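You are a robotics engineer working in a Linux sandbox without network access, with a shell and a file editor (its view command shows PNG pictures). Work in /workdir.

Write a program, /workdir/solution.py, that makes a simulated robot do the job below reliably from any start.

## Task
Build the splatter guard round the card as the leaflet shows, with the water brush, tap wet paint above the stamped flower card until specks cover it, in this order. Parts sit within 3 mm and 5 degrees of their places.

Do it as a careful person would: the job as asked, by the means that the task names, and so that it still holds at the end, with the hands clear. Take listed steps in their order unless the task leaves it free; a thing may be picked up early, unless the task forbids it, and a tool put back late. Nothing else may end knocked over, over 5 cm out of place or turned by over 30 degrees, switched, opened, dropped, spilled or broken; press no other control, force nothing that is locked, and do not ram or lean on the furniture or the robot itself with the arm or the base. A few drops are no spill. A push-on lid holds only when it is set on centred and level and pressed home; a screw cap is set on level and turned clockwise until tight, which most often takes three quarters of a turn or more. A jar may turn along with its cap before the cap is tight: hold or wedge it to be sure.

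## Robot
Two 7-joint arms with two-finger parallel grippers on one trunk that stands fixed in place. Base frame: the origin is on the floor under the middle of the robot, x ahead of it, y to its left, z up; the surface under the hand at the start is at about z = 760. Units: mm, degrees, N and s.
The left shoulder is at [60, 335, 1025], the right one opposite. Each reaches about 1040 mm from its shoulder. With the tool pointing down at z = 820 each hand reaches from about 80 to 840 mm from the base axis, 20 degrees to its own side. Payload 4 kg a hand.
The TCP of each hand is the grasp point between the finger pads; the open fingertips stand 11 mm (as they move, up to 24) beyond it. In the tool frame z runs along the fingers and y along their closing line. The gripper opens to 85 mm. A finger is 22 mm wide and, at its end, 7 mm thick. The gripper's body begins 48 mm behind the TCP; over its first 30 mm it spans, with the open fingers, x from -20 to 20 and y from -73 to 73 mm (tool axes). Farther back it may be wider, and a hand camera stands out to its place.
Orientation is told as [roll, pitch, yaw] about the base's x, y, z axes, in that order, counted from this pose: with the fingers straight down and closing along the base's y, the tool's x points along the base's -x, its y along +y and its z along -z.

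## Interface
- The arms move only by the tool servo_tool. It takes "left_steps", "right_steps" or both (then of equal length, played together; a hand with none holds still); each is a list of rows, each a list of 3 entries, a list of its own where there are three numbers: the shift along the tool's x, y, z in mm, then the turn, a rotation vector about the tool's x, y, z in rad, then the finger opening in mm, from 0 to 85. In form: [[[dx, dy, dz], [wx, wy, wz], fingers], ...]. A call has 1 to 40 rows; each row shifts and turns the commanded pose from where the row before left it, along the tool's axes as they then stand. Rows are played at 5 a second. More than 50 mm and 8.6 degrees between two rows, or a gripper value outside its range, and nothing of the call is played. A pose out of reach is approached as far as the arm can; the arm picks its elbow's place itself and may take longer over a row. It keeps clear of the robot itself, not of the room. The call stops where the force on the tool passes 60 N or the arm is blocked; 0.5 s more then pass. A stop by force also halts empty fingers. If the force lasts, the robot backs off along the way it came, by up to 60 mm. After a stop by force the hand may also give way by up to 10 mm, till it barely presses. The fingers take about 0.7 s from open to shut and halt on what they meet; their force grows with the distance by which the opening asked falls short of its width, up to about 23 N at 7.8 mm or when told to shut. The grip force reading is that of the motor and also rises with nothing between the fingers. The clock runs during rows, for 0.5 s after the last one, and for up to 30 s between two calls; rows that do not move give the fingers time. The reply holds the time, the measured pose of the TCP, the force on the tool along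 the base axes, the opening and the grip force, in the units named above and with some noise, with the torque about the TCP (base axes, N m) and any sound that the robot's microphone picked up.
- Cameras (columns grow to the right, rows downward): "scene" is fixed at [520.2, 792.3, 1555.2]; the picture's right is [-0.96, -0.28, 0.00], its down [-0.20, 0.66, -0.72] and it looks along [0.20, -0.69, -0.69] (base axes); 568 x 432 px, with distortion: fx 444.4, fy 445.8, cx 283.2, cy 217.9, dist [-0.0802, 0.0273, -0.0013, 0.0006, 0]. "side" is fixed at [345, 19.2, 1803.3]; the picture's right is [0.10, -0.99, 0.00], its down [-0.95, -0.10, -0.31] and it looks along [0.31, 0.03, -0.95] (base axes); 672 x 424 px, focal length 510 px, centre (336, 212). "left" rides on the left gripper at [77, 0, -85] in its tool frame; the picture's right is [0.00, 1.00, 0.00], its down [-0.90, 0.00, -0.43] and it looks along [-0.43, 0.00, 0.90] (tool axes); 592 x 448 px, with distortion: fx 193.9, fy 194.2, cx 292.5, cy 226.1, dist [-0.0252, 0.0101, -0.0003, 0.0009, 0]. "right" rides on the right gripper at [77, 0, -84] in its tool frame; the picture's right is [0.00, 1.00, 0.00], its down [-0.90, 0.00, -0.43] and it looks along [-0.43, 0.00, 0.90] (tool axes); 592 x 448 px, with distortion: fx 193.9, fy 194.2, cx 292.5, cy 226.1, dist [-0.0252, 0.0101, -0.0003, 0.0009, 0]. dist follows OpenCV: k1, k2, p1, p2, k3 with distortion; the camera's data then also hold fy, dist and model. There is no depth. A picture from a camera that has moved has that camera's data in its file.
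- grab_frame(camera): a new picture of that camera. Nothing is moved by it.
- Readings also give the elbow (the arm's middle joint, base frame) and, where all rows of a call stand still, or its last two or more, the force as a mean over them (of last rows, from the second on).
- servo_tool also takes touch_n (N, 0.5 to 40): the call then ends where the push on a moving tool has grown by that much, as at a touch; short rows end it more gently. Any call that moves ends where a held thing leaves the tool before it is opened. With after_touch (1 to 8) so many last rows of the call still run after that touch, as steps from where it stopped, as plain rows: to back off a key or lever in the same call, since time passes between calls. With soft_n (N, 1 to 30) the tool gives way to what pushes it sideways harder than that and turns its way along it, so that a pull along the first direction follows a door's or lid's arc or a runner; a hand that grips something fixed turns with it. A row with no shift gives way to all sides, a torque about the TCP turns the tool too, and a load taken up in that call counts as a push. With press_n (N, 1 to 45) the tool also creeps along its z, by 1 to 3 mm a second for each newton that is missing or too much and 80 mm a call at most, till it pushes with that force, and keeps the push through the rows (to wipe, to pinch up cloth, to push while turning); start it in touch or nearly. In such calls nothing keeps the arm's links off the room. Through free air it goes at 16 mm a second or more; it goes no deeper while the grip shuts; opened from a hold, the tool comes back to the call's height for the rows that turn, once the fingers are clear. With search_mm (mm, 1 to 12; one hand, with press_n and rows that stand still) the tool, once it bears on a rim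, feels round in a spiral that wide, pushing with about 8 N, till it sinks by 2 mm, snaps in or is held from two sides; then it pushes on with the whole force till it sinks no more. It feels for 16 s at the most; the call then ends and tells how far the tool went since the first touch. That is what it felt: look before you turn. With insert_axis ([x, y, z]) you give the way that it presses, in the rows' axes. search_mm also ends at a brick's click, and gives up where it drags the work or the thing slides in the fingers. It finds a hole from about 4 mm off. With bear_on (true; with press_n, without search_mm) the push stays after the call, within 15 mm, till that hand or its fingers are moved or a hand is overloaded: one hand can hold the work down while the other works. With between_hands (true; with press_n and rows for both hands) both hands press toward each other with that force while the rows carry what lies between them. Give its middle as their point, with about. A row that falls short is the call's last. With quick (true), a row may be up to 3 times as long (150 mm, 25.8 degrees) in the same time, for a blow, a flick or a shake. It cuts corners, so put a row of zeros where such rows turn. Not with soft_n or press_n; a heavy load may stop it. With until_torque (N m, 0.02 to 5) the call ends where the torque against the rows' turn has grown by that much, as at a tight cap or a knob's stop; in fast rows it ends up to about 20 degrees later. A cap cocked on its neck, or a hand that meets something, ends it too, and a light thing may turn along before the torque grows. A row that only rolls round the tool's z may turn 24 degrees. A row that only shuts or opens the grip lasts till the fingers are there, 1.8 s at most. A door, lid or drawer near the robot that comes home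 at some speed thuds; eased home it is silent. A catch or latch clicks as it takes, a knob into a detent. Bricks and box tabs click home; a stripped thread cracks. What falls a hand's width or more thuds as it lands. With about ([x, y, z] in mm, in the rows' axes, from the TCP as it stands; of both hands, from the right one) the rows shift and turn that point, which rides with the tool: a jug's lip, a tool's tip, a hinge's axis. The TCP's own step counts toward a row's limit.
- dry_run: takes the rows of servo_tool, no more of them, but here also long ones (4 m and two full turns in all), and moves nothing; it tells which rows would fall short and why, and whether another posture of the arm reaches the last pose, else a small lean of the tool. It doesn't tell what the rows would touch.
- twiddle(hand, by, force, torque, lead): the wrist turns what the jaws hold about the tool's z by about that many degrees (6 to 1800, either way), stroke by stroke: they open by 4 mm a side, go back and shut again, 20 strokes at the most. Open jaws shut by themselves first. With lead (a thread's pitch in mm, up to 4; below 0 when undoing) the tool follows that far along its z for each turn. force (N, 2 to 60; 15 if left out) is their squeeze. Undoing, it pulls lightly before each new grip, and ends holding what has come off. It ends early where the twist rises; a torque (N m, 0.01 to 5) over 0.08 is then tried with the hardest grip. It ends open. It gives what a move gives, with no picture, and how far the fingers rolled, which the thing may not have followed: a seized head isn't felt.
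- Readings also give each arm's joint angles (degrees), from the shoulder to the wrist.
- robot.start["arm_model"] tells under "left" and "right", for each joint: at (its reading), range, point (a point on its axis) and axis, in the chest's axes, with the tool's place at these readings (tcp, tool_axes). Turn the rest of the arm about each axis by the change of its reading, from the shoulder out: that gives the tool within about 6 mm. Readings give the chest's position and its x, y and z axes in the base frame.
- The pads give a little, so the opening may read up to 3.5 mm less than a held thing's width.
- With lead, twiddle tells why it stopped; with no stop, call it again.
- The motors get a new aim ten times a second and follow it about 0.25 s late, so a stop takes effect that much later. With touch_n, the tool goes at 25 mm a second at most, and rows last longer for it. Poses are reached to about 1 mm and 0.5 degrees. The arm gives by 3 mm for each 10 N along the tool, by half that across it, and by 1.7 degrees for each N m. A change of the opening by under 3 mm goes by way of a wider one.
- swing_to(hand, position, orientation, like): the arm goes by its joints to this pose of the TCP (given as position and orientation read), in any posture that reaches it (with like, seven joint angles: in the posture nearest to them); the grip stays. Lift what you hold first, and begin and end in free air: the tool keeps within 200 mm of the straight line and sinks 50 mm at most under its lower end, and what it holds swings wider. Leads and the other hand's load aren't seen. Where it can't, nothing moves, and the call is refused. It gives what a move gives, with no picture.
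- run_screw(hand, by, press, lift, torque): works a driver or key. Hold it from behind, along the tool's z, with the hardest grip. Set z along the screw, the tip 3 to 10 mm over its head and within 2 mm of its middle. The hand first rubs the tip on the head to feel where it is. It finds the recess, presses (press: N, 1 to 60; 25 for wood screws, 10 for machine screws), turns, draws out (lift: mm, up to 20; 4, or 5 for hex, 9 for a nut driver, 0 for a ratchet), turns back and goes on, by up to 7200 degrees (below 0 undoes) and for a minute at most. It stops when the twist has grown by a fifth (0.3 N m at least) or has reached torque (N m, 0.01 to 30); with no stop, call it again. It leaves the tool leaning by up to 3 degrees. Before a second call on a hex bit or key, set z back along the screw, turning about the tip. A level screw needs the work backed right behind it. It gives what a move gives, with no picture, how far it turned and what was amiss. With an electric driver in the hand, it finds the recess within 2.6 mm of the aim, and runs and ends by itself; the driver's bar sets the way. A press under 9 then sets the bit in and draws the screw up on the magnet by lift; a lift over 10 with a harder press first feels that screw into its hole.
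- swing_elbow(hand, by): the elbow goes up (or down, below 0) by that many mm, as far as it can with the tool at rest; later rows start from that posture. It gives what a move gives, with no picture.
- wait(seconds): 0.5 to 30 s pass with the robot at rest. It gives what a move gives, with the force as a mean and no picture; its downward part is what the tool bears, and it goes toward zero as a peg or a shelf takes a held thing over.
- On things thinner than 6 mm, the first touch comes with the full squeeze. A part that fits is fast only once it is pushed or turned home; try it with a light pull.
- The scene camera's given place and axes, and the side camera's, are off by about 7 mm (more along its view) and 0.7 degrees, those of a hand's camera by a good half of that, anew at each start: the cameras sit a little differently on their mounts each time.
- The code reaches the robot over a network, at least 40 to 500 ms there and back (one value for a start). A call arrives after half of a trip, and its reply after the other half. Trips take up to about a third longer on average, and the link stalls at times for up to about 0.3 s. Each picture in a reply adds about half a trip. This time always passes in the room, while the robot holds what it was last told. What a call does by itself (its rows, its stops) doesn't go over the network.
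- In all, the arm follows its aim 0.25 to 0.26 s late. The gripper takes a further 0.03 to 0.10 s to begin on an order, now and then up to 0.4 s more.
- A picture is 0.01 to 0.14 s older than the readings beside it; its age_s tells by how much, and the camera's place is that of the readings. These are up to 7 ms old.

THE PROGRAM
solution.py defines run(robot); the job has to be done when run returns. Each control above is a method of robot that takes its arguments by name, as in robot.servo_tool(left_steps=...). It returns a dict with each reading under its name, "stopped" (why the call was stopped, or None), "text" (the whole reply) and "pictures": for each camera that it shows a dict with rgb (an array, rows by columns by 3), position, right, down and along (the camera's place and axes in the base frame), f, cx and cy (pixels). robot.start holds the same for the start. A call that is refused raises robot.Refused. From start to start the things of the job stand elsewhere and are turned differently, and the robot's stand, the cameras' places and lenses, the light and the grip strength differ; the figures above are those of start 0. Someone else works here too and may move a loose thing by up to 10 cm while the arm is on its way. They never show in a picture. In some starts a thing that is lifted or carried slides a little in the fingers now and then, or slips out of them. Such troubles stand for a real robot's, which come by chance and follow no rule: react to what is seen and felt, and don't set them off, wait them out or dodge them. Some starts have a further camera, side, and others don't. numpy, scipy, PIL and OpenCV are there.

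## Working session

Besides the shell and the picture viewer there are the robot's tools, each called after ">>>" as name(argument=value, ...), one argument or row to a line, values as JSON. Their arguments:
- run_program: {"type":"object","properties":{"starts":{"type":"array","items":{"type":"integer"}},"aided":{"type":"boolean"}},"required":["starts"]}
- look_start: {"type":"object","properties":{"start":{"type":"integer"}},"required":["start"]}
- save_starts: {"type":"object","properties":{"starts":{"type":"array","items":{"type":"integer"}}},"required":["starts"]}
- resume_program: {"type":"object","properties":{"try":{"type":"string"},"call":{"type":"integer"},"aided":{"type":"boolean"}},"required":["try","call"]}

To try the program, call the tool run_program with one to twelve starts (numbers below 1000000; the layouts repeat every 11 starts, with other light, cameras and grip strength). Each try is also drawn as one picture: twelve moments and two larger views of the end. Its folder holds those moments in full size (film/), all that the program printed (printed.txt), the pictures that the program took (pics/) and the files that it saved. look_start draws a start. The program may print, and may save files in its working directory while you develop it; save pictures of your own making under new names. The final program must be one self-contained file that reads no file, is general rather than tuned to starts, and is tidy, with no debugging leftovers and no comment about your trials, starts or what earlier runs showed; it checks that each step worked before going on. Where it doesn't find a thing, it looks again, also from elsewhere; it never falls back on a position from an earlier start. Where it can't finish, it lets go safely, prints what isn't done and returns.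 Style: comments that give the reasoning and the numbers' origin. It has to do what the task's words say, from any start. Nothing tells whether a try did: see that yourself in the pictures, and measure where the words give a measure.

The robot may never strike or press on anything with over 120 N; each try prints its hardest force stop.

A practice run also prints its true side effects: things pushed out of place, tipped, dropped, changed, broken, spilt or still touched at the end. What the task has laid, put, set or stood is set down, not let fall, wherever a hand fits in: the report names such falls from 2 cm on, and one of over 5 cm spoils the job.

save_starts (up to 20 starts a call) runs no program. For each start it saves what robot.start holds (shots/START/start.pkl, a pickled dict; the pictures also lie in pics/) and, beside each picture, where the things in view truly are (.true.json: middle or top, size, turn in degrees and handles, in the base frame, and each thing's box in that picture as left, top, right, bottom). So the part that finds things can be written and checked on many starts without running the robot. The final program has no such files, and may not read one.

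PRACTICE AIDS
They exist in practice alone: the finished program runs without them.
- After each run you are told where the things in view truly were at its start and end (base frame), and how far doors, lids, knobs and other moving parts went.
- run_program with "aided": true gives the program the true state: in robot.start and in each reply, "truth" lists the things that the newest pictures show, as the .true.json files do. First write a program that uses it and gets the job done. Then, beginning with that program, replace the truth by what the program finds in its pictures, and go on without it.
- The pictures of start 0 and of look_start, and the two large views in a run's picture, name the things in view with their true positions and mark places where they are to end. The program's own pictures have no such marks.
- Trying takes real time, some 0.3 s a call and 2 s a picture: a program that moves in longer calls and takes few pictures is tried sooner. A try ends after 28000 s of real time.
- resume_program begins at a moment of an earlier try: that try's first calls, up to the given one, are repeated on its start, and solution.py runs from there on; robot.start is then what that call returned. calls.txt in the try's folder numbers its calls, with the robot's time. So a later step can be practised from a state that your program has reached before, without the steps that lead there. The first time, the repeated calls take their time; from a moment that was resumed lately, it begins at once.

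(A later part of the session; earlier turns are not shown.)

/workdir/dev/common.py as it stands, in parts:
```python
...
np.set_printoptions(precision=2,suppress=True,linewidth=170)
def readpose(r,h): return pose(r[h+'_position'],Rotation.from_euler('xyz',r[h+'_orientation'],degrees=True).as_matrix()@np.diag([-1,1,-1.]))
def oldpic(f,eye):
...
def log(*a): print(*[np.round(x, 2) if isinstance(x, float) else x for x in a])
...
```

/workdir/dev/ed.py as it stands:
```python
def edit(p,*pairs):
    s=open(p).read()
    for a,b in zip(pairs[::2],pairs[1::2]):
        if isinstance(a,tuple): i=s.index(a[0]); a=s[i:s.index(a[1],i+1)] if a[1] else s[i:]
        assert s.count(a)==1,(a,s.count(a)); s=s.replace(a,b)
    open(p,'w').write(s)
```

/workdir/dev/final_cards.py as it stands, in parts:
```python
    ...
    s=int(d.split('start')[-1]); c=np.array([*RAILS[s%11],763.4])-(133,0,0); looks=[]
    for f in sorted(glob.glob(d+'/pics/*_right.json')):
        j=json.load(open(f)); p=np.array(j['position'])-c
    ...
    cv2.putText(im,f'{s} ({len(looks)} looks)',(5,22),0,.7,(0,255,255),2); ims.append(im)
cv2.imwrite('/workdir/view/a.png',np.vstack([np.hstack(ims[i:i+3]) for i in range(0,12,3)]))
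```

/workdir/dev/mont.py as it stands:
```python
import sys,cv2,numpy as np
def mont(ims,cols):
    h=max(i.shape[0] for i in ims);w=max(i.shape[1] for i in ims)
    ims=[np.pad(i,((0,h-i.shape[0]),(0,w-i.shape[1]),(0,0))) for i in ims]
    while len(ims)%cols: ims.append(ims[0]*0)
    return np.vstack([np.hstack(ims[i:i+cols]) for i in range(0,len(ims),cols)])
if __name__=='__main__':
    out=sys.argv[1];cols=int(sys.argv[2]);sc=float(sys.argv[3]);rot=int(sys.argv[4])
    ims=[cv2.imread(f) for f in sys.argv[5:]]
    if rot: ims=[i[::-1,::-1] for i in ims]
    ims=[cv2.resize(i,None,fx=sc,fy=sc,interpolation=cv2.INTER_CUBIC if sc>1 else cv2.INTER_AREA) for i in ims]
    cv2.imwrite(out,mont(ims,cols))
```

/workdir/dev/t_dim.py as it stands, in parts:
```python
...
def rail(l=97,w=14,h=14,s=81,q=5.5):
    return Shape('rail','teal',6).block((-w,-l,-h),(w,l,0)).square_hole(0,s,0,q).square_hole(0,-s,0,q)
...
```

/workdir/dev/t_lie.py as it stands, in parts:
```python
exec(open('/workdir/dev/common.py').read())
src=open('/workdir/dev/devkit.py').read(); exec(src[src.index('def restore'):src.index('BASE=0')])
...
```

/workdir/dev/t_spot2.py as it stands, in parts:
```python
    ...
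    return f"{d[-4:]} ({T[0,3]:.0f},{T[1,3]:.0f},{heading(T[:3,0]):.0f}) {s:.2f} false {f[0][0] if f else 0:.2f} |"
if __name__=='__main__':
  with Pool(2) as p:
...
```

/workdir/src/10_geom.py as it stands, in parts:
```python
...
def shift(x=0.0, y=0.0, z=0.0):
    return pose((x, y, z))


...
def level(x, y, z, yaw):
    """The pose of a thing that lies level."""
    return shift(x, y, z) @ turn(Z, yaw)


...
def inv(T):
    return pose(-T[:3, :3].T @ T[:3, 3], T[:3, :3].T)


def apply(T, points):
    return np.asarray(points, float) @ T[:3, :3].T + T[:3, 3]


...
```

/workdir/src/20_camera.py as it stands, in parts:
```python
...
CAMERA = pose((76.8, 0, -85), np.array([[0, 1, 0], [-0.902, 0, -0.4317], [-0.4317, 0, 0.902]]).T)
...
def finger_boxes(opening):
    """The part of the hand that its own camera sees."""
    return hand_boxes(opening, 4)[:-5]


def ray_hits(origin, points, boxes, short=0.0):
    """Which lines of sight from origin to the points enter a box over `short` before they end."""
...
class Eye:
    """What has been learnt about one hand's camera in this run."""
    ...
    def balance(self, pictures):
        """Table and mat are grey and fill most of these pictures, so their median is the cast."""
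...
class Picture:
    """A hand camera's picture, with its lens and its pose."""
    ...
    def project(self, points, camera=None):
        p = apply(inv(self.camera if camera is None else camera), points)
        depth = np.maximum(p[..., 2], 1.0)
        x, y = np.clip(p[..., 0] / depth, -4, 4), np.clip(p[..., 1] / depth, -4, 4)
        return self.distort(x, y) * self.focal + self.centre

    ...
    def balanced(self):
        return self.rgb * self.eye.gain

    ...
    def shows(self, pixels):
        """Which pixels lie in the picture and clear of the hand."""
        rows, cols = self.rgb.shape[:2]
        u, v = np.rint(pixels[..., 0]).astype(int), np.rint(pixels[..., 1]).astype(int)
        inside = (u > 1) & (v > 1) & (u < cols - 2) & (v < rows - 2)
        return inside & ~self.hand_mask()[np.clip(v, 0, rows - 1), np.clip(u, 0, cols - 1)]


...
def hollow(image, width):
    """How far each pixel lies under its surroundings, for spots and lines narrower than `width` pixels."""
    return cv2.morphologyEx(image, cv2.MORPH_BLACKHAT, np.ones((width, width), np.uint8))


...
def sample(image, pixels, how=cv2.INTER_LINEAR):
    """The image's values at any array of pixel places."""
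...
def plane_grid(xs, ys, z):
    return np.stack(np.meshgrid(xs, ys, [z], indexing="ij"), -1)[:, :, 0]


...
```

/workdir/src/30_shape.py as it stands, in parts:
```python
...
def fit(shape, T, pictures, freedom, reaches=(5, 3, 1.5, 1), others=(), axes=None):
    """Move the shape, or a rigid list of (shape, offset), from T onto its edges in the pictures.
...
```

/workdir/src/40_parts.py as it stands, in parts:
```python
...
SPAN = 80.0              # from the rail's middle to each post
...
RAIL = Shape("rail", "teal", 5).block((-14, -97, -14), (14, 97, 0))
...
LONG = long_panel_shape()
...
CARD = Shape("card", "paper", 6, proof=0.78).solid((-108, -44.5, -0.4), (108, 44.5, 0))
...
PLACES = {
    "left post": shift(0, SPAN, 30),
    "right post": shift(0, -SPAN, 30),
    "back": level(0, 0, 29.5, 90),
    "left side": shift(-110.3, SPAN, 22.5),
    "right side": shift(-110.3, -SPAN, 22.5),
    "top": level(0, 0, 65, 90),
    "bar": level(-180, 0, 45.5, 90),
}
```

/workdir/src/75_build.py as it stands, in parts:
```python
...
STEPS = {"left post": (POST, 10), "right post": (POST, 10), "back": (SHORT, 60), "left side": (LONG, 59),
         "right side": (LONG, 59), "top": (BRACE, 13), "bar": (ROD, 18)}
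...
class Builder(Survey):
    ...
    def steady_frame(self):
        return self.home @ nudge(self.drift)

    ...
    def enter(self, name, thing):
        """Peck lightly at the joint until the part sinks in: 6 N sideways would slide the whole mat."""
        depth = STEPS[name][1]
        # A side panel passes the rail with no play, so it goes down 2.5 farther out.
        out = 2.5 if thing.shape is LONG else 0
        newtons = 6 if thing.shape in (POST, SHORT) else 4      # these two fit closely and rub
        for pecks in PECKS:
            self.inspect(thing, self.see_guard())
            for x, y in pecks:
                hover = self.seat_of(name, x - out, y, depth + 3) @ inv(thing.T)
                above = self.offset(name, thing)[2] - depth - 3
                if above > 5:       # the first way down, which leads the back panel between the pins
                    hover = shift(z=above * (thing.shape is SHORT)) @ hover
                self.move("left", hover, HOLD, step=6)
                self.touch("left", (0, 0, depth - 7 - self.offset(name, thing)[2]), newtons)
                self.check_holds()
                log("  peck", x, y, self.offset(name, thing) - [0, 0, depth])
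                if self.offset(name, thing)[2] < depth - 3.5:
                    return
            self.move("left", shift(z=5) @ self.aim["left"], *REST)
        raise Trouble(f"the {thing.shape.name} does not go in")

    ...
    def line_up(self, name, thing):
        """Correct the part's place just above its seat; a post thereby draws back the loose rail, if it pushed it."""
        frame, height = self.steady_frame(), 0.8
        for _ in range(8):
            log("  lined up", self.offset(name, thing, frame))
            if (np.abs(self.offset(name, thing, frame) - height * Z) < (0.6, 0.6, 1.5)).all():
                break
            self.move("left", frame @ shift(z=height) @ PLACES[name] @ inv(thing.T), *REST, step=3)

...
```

```bash
cd /workdir && cat > dev/t_count.py <<'E'
exec(open('/workdir/dev/common.py').read())
import json
RAILS={0:(876,279),1:(776,279),8:(776,279),2:(826,179),7:(826,179),3:(776,179),9:(776,179),4:(826,229),5:(776,229),6:(776,229),10:(776,229)}
def load(f,eye,op):
    j=json.load(open(f)); j['rgb']=cv2.imread(f[:-4]+'png')[...,::-1]
    p=Picture(j,eye,op); p.hands=[(p.stated@inv(CAMERA),finger_boxes(op))]; return p
def looks_of(d):
    s=int(d.split('start')[-1]); rail=shift(*RAILS[s%11],777); c=rail[:3,3]-(133,0,13.6); eye=Eye(); out=[]
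    fs=sorted(glob.glob(d+'/pics/*_right.json'))
    eye.balance([load(f,eye,85) for f in fs[2:9]])
    scr=[(rail,RAIL.cores)]+[(rail@PLACES[k],STEPS[k][0].cores) for k in STEPS]
    for f in fs:
        j=json.load(open(f)); p=np.array(j['position'])-c
        if -150<p[0]<-40 and abs(p[1])<45 and p[2]<215 and j['along'][2]<-0.9:
            p=load(f,eye,0); C=level(*c,0.4)
            T,sc=max((fit(CARD,shift(z=z)@C,[p],(5,5,8,.3,.3,.5),(8,5,3,1.5,1),scr) for z in (-10,0,10)),key=lambda a:a[1])
            p.stated=C@inv(T)@p.stated; out.append((p,C,scr,sc))
    return out
def detect(p,C,scr,sign=1):
    grid=apply(C,plane_grid(np.arange(-102,102,.5),np.arange(-39,39,.5),0)); at=p.project(grid)
    plan=np.log(np.maximum(sample(p.balanced(),at,cv2.INTER_CUBIC),1)+6)
    red,green,_=cv2.split(cv2.GaussianBlur(plan,(0,0),.8))
    pink=(red-green>np.median(red-green)+.1).astype(np.uint8)
    hidden=(cv2.morphologyEx(pink,cv2.MORPH_OPEN,np.ones((9,9),np.uint8))>0)|~p.shows(at)
    for U,b in scr: hidden|=ray_hits(apply(inv(U),p.place),apply(inv(U),grid.reshape(-1,3)),b).reshape(hidden.shape)
    free=~ndimage.maximum_filter(hidden,13)
    depth=hollow(sign*green,13)-.8*hollow(sign*red,13)
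    return plan,free,depth,free&(depth>.035)&(depth==ndimage.maximum_filter(depth,5))
if __name__=='__main__':
    ims=[]
    for d in sorted(sum((glob.glob(f'/workdir/runs/{a}*') for a in sys.argv[1:]),[])):
        L=looks_of(d); R=[detect(*l[:3]) for l in L]
        plan,free,depth,pk=R[-1]
        print(d[-3:],'fit',round(L[-1][3],2),'counts',[int(r[3].sum()) for r in R],'faint<.05',int((depth[pk]<.05).sum()),'<.07',int((depth[pk]<.07).sum()),'noise',np.round(1.48*np.median(np.abs(depth[free]-np.median(depth[free]))),4),'free',free.mean().round(2),flush=True)
        im=cv2.resize(np.clip((np.exp(plan)-6)*215/np.median(np.exp(plan),(0,1)),0,255).astype(np.uint8).transpose(1,0,2)[::-1,:,::-1],None,fx=2.2,fy=2.2,interpolation=cv2.INTER_CUBIC)
        for i,j in np.argwhere(pk): cv2.circle(im,(int(i*2.2+1),int((155-j)*2.2+1)),8,(0,160,0),1,cv2.LINE_AA)
        cv2.putText(im,d[-3:],(5,22),0,.7,(0,0,0),2); ims.append(im)
    ims=ims[:6]; ims+=[0*ims[0]]*(len(ims)%2)
    cv2.imwrite('/workdir/view/a.png',np.vstack([np.hstack(ims[i:i+2]) for i in range(0,len(ims),2)]))
E
timeout 500 python3 dev/t_count.py 090_start271 090_start272 090_start273 090_start276 090_start278 090_start281
```

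```text
271 fit 0.92 counts [25, 35, 53, 74, 97, 118, 139] faint<.05 11 <.07 22 noise 0.0041 free 0.8
272 fit 0.9 counts [17, 40, 45, 54, 75, 79, 106, 128] faint<.05 9 <.07 19 noise 0.0041 free 0.77
273 fit 0.93 counts [12, 24, 53, 81, 96, 106, 114, 141] faint<.05 9 <.07 20 noise 0.0047 free 0.78
276 fit 0.95 counts [28, 51, 83, 107, 109, 145] faint<.05 13 <.07 31 noise 0.004 free 0.79
278 fit 0.95 counts [19, 51, 70, 88, 108, 116, 129] faint<.05 11 <.07 25 noise 0.004 free 0.79
281 fit 0.93 counts [18, 29, 43, 58, 84, 101, 127] faint<.05 10 <.07 26 noise 0.0036 free 0.79
```

View /workdir/view/a.png

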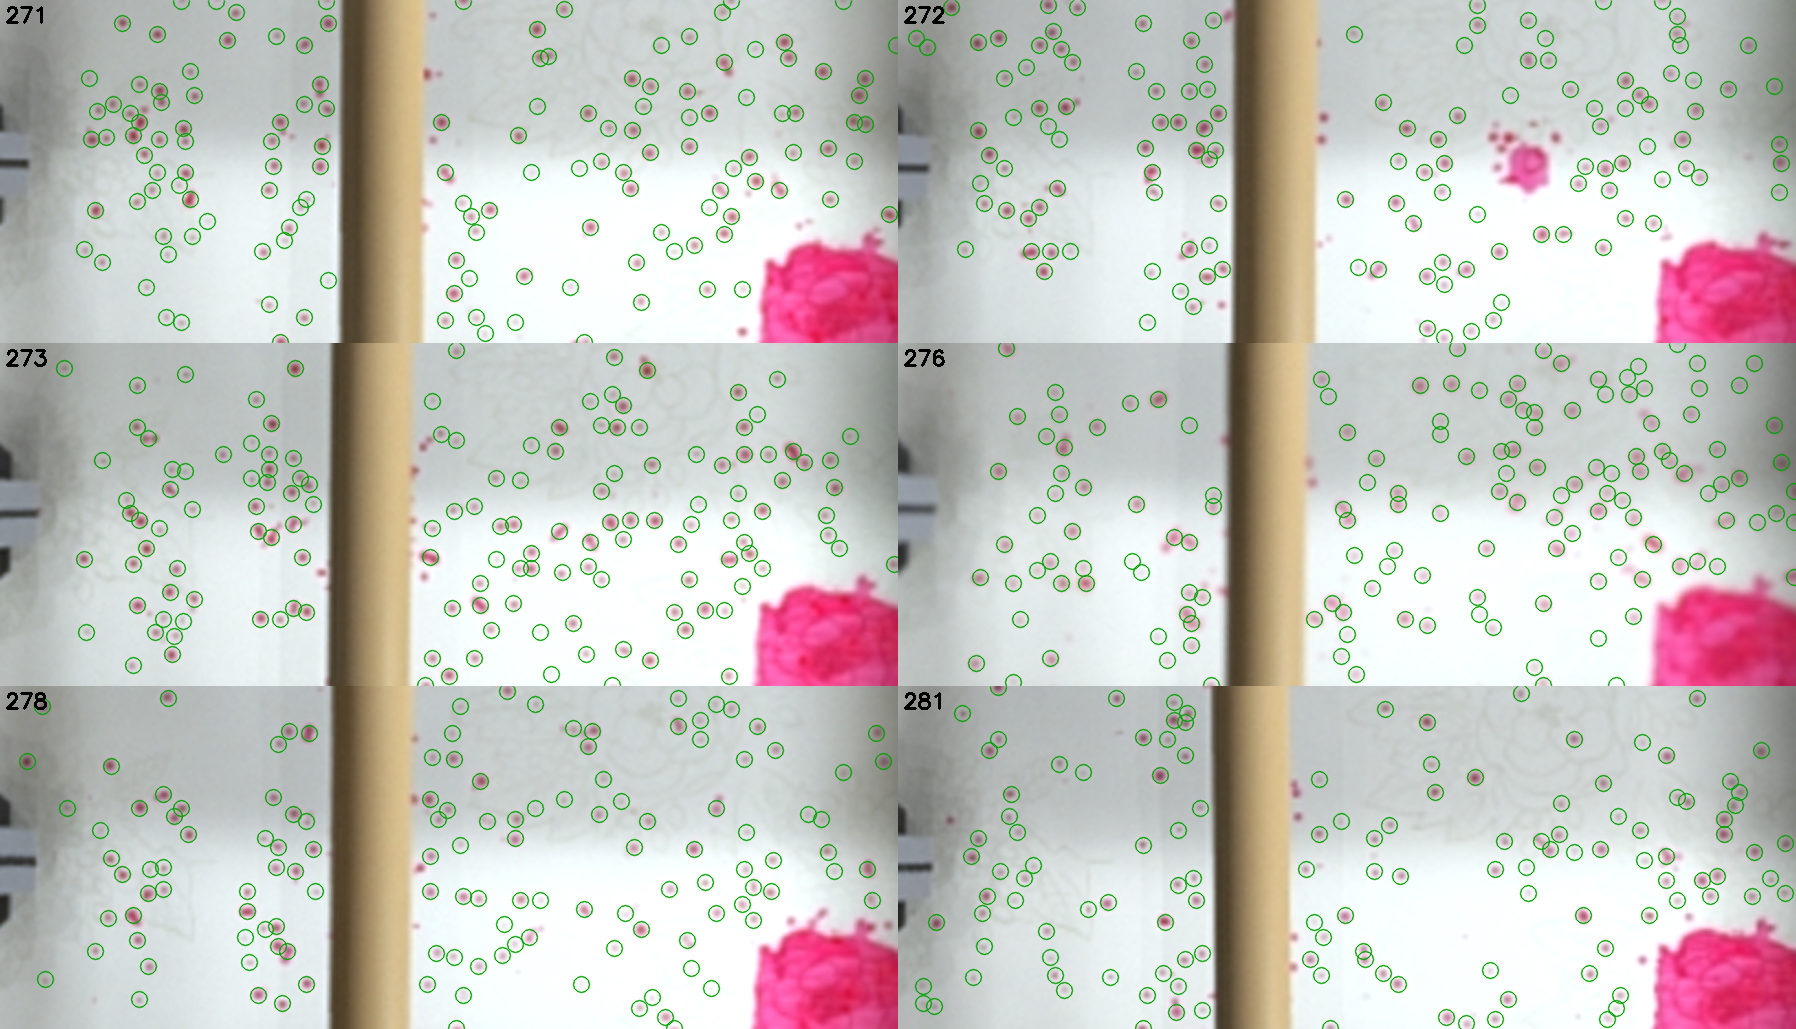

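```bash
cd /workdir && cat > dev/t_blot.py <<'E'
__name__='x'
exec(open('/workdir/dev/t_count.py').read())
import multiprocessing as mp
def one(d):
    L=looks_of(d); o=[]; prev=0; old=np.zeros((0,2))
    for l in L:
        plan,free,depth,pk=detect(*l[:3])
        red,green,_=cv2.split(cv2.GaussianBlur(plan,(0,0),.8)); blue=plan[...,2]
        pink=((red+blue-2*green)>np.median(red+blue-2*green)+.2).astype(np.uint8); pink[340:,:70]=0
        n=cv2.connectedComponents(cv2.morphologyEx(pink,cv2.MORPH_OPEN,np.ones((12,12),np.uint8)))[0]-1
        now=np.argwhere(pk)*.5-(102,39); new=np.array([q for q in now if not len(old) or np.linalg.norm(old-q,axis=1).min()>2]).reshape(-1,2); old=np.vstack([old,new])
        o.append(f'{pk.sum()-prev:+d}@{np.median(new[:,0]) if len(new) else 0:.0f}'+'B'*n); prev=pk.sum()
    return d[-3:]+' '+' '.join(o)
ds=sorted(sum((glob.glob(f'/workdir/runs/{a}*') for a in sys.argv[1:]),[]))
for d in ds: print(one(d),flush=True)
E
(timeout 550 python3 dev/t_blot.py 089_ > /tmp/b1.txt 2>&1 &) ; timeout 550 python3 dev/t_blot.py 090_ > /tmp/b2.txt 2>&1; sleep 5; cat /tmp/b1.txt /tmp/b2.txt
```

```text
259 +25@17 +11@-62 +15@63 +18@-38 +25@48 +13@-72 +19@24 +11@56
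260 +33@11 +35@-39 +18@62 +21@-18 +17@-36B +21@-60B +13@-3B +41@62B +5@-62B
261 +18@-7 +14@72 +35@-59 +37@50 +33@-68
262 +28@0 +14@59 +29@-32 +20@-64 +23@65 +25@39
263 +32@14 +28@-70 +15@67 +26@4 +15@-24 +14@68
264 +18@20 +15@-40 +27@38 +32@-42 -3@0 +5@5 +9@-16 +25@-40
265 +22@19 +22@-66 +19@44 +15@57 +6@-40 +27@21 +12@-62
266 +25@4 +31@58 +20@-41 +17@-63 +8@-36 +37@36 +8@-22
267 +18@-2 +27@51 +17@-67 +15@19 +13@-40 +10@36 +11@-38 +12@60
268 +19@6 +8@39 +17@-67 +10@62 +23@-2 +27@34 +20@-63 +16@44
269 +14@23 +23@-48 +28@57 +11@-46 +23@18 +20@-72 +13@54
270 +24@5 +37@54 +12@-61 +23@-61 +30@10 +9@-42B
271 +25@1 +10@68 +18@-42 +21@62 +23@4 +21@-66 +21@48
272 +17@22B +23@-54B +5@45B +9@60B +21@-36B +4@61B +27@-62B +22@72B
273 +12@-1 +12@-42 +29@54 +28@-59 +15@-45 +10@65 +8@28 +27@10
274 +25@12 +30@62 +26@-35 +13@-60 +23@-44 +20@49
275 +21@4 +22@40 +21@-60 +24@48 +13@-44 +9@74 +23@-68
276 +28@2 +23@-60 +32@52 +24@-52 +2@-4 +36@70
277 +25@2 +16@-65 +21@46 +12@62 +7@-8 +11@-24 +13@-10 +8@68 +9@-10 +4@-39
278 +19@8 +32@-46 +19@52 +18@-18 +20@-17 +8@73 +13@50
279 +22@26 +31@-40 +33@60 +25@-44 +20@13 +9@-69
280 +15@16 +26@-58 +32@60 +12@-4 +5@26 +13@-6B +20@34B +23@-61B
281 +18@15 +11@0 +14@-5 +15@-37 +26@72 +17@-76 +26@-4
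282 +20@-4 +48@41 +21@-61 +12@-66 +11@-35 +18@75
```

View /workdir/runs/090_start281/film.png

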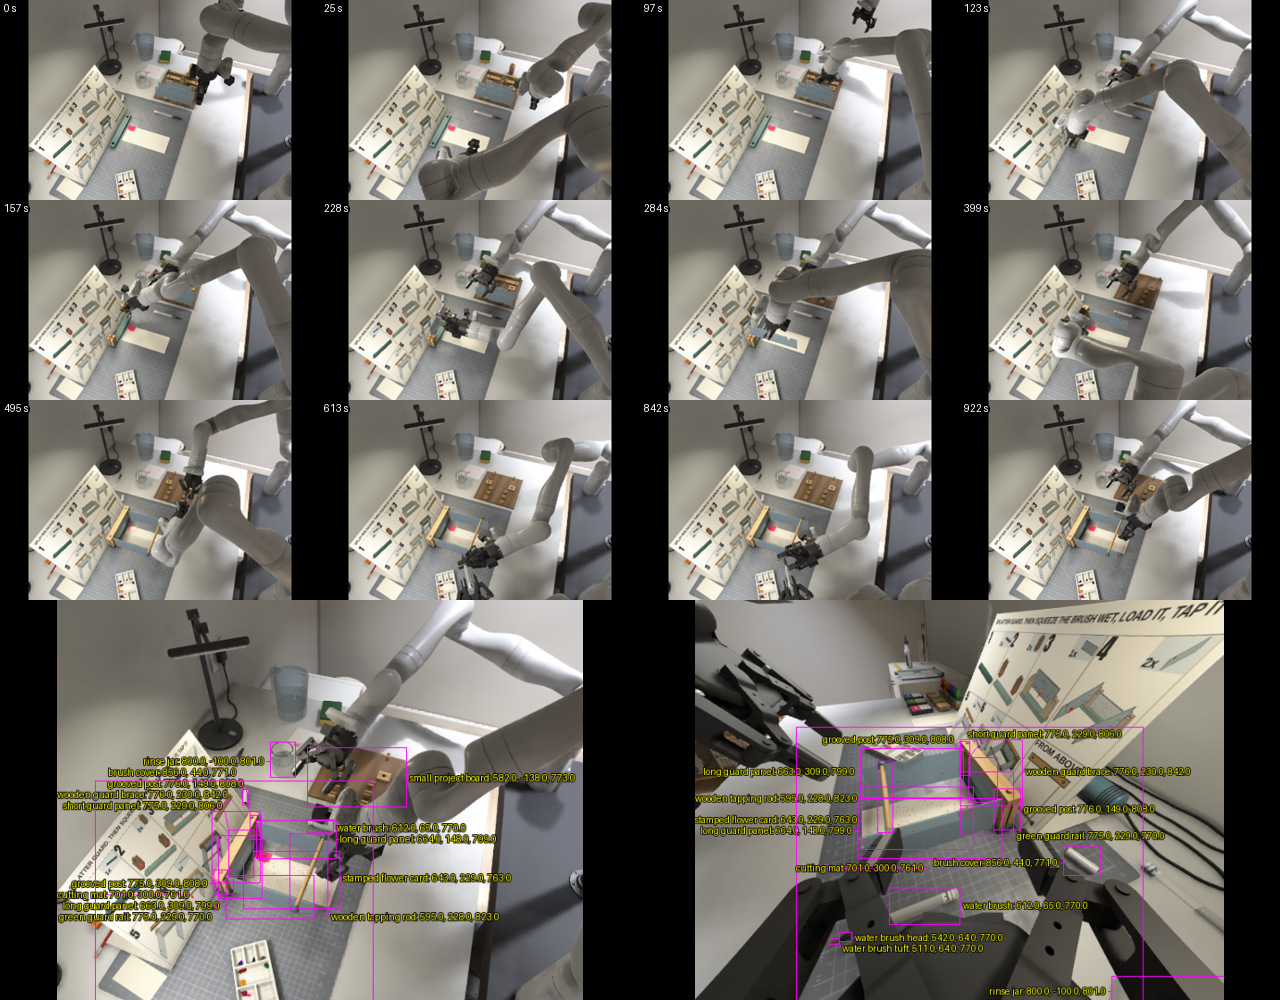

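```bash
cd /workdir && ls start0/pics runs/090_start281/film | head -40; grep -h "sits.*side.*TRUE \[" runs/0[67]*/log.txt runs/08*/log.txt | cut -c1-170 | tail -60
```

```text
runs/090_start281/film:
00_0s.png
01_25s.png
02_97s.png
03_123s.png
04_157s.png
05_228s.png
06_284s.png
07_399s.png
08_495s.png
09_613s.png
10_842s.png
11_922s.png

start0/pics:
000_left.json
000_left.png
000_right.json
000_right.png
000_scene.json
000_scene.png
000_side.json
000_side.png
```

```bash
cd /workdir && python3 - <<'E'
exec(open('dev/ed.py').read())
edit('src/40_parts.py','shift(-110.3, SPAN, 22.5)','shift(-110, SPAN, 22.5)','shift(-110.3, -SPAN, 22.5)','shift(-110, -SPAN, 22.5)','level(-180, 0, 45.5, 90)','level(-179.7, 0, 45.5, 90)')
edit('src/75_build.py',
'''so it goes down 2.5 farther out.
        out = 2.5 if''','''so it goes down 2.8 farther out.
        out = 2.8 if''',
'''        frame, height = self.steady_frame(), 0.8
''','''        # A side panel is aimed 0.5 past its place, about the cameras' error, so that it ends against the rail.
        frame, height = self.steady_frame() @ shift(0.5 * (thing.shape is LONG)), 0.8
''')
E
python3 dev/final.py; python3 dev/lint.py; diff solution.py old/final_089.py; awk 'length>120' solution.py | wc -l
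```

```text
2305 lines; widest 120
unused globals []
unused attrs []
unknown self attrs {'HEADINGS'}
826,827c826,827
<     "left side": shift(-110, SPAN, 22.5),
<     "right side": shift(-110, -SPAN, 22.5),
---
>     "left side": shift(-110.3, SPAN, 22.5),
>     "right side": shift(-110.3, -SPAN, 22.5),
829c829
<     "bar": level(-179.7, 0, 45.5, 90),
---
>     "bar": level(-180, 0, 45.5, 90),
1905,1906c1905,1906
<         # A side panel passes the rail with no play, so it goes down 2.8 farther out.
<         out = 2.8 if thing.shape is LONG else 0
---
>         # A side panel passes the rail with no play, so it goes down 2.5 farther out.
>         out = 2.5 if thing.shape is LONG else 0
1931,1932c1931
<         # A side panel is aimed 0.5 past its place, about the cameras' error, so that it ends against the rail.
<         frame, height = self.steady_frame() @ shift(0.5 * (thing.shape is LONG)), 0.8
---
>         frame, height = self.steady_frame(), 0.8
0
```

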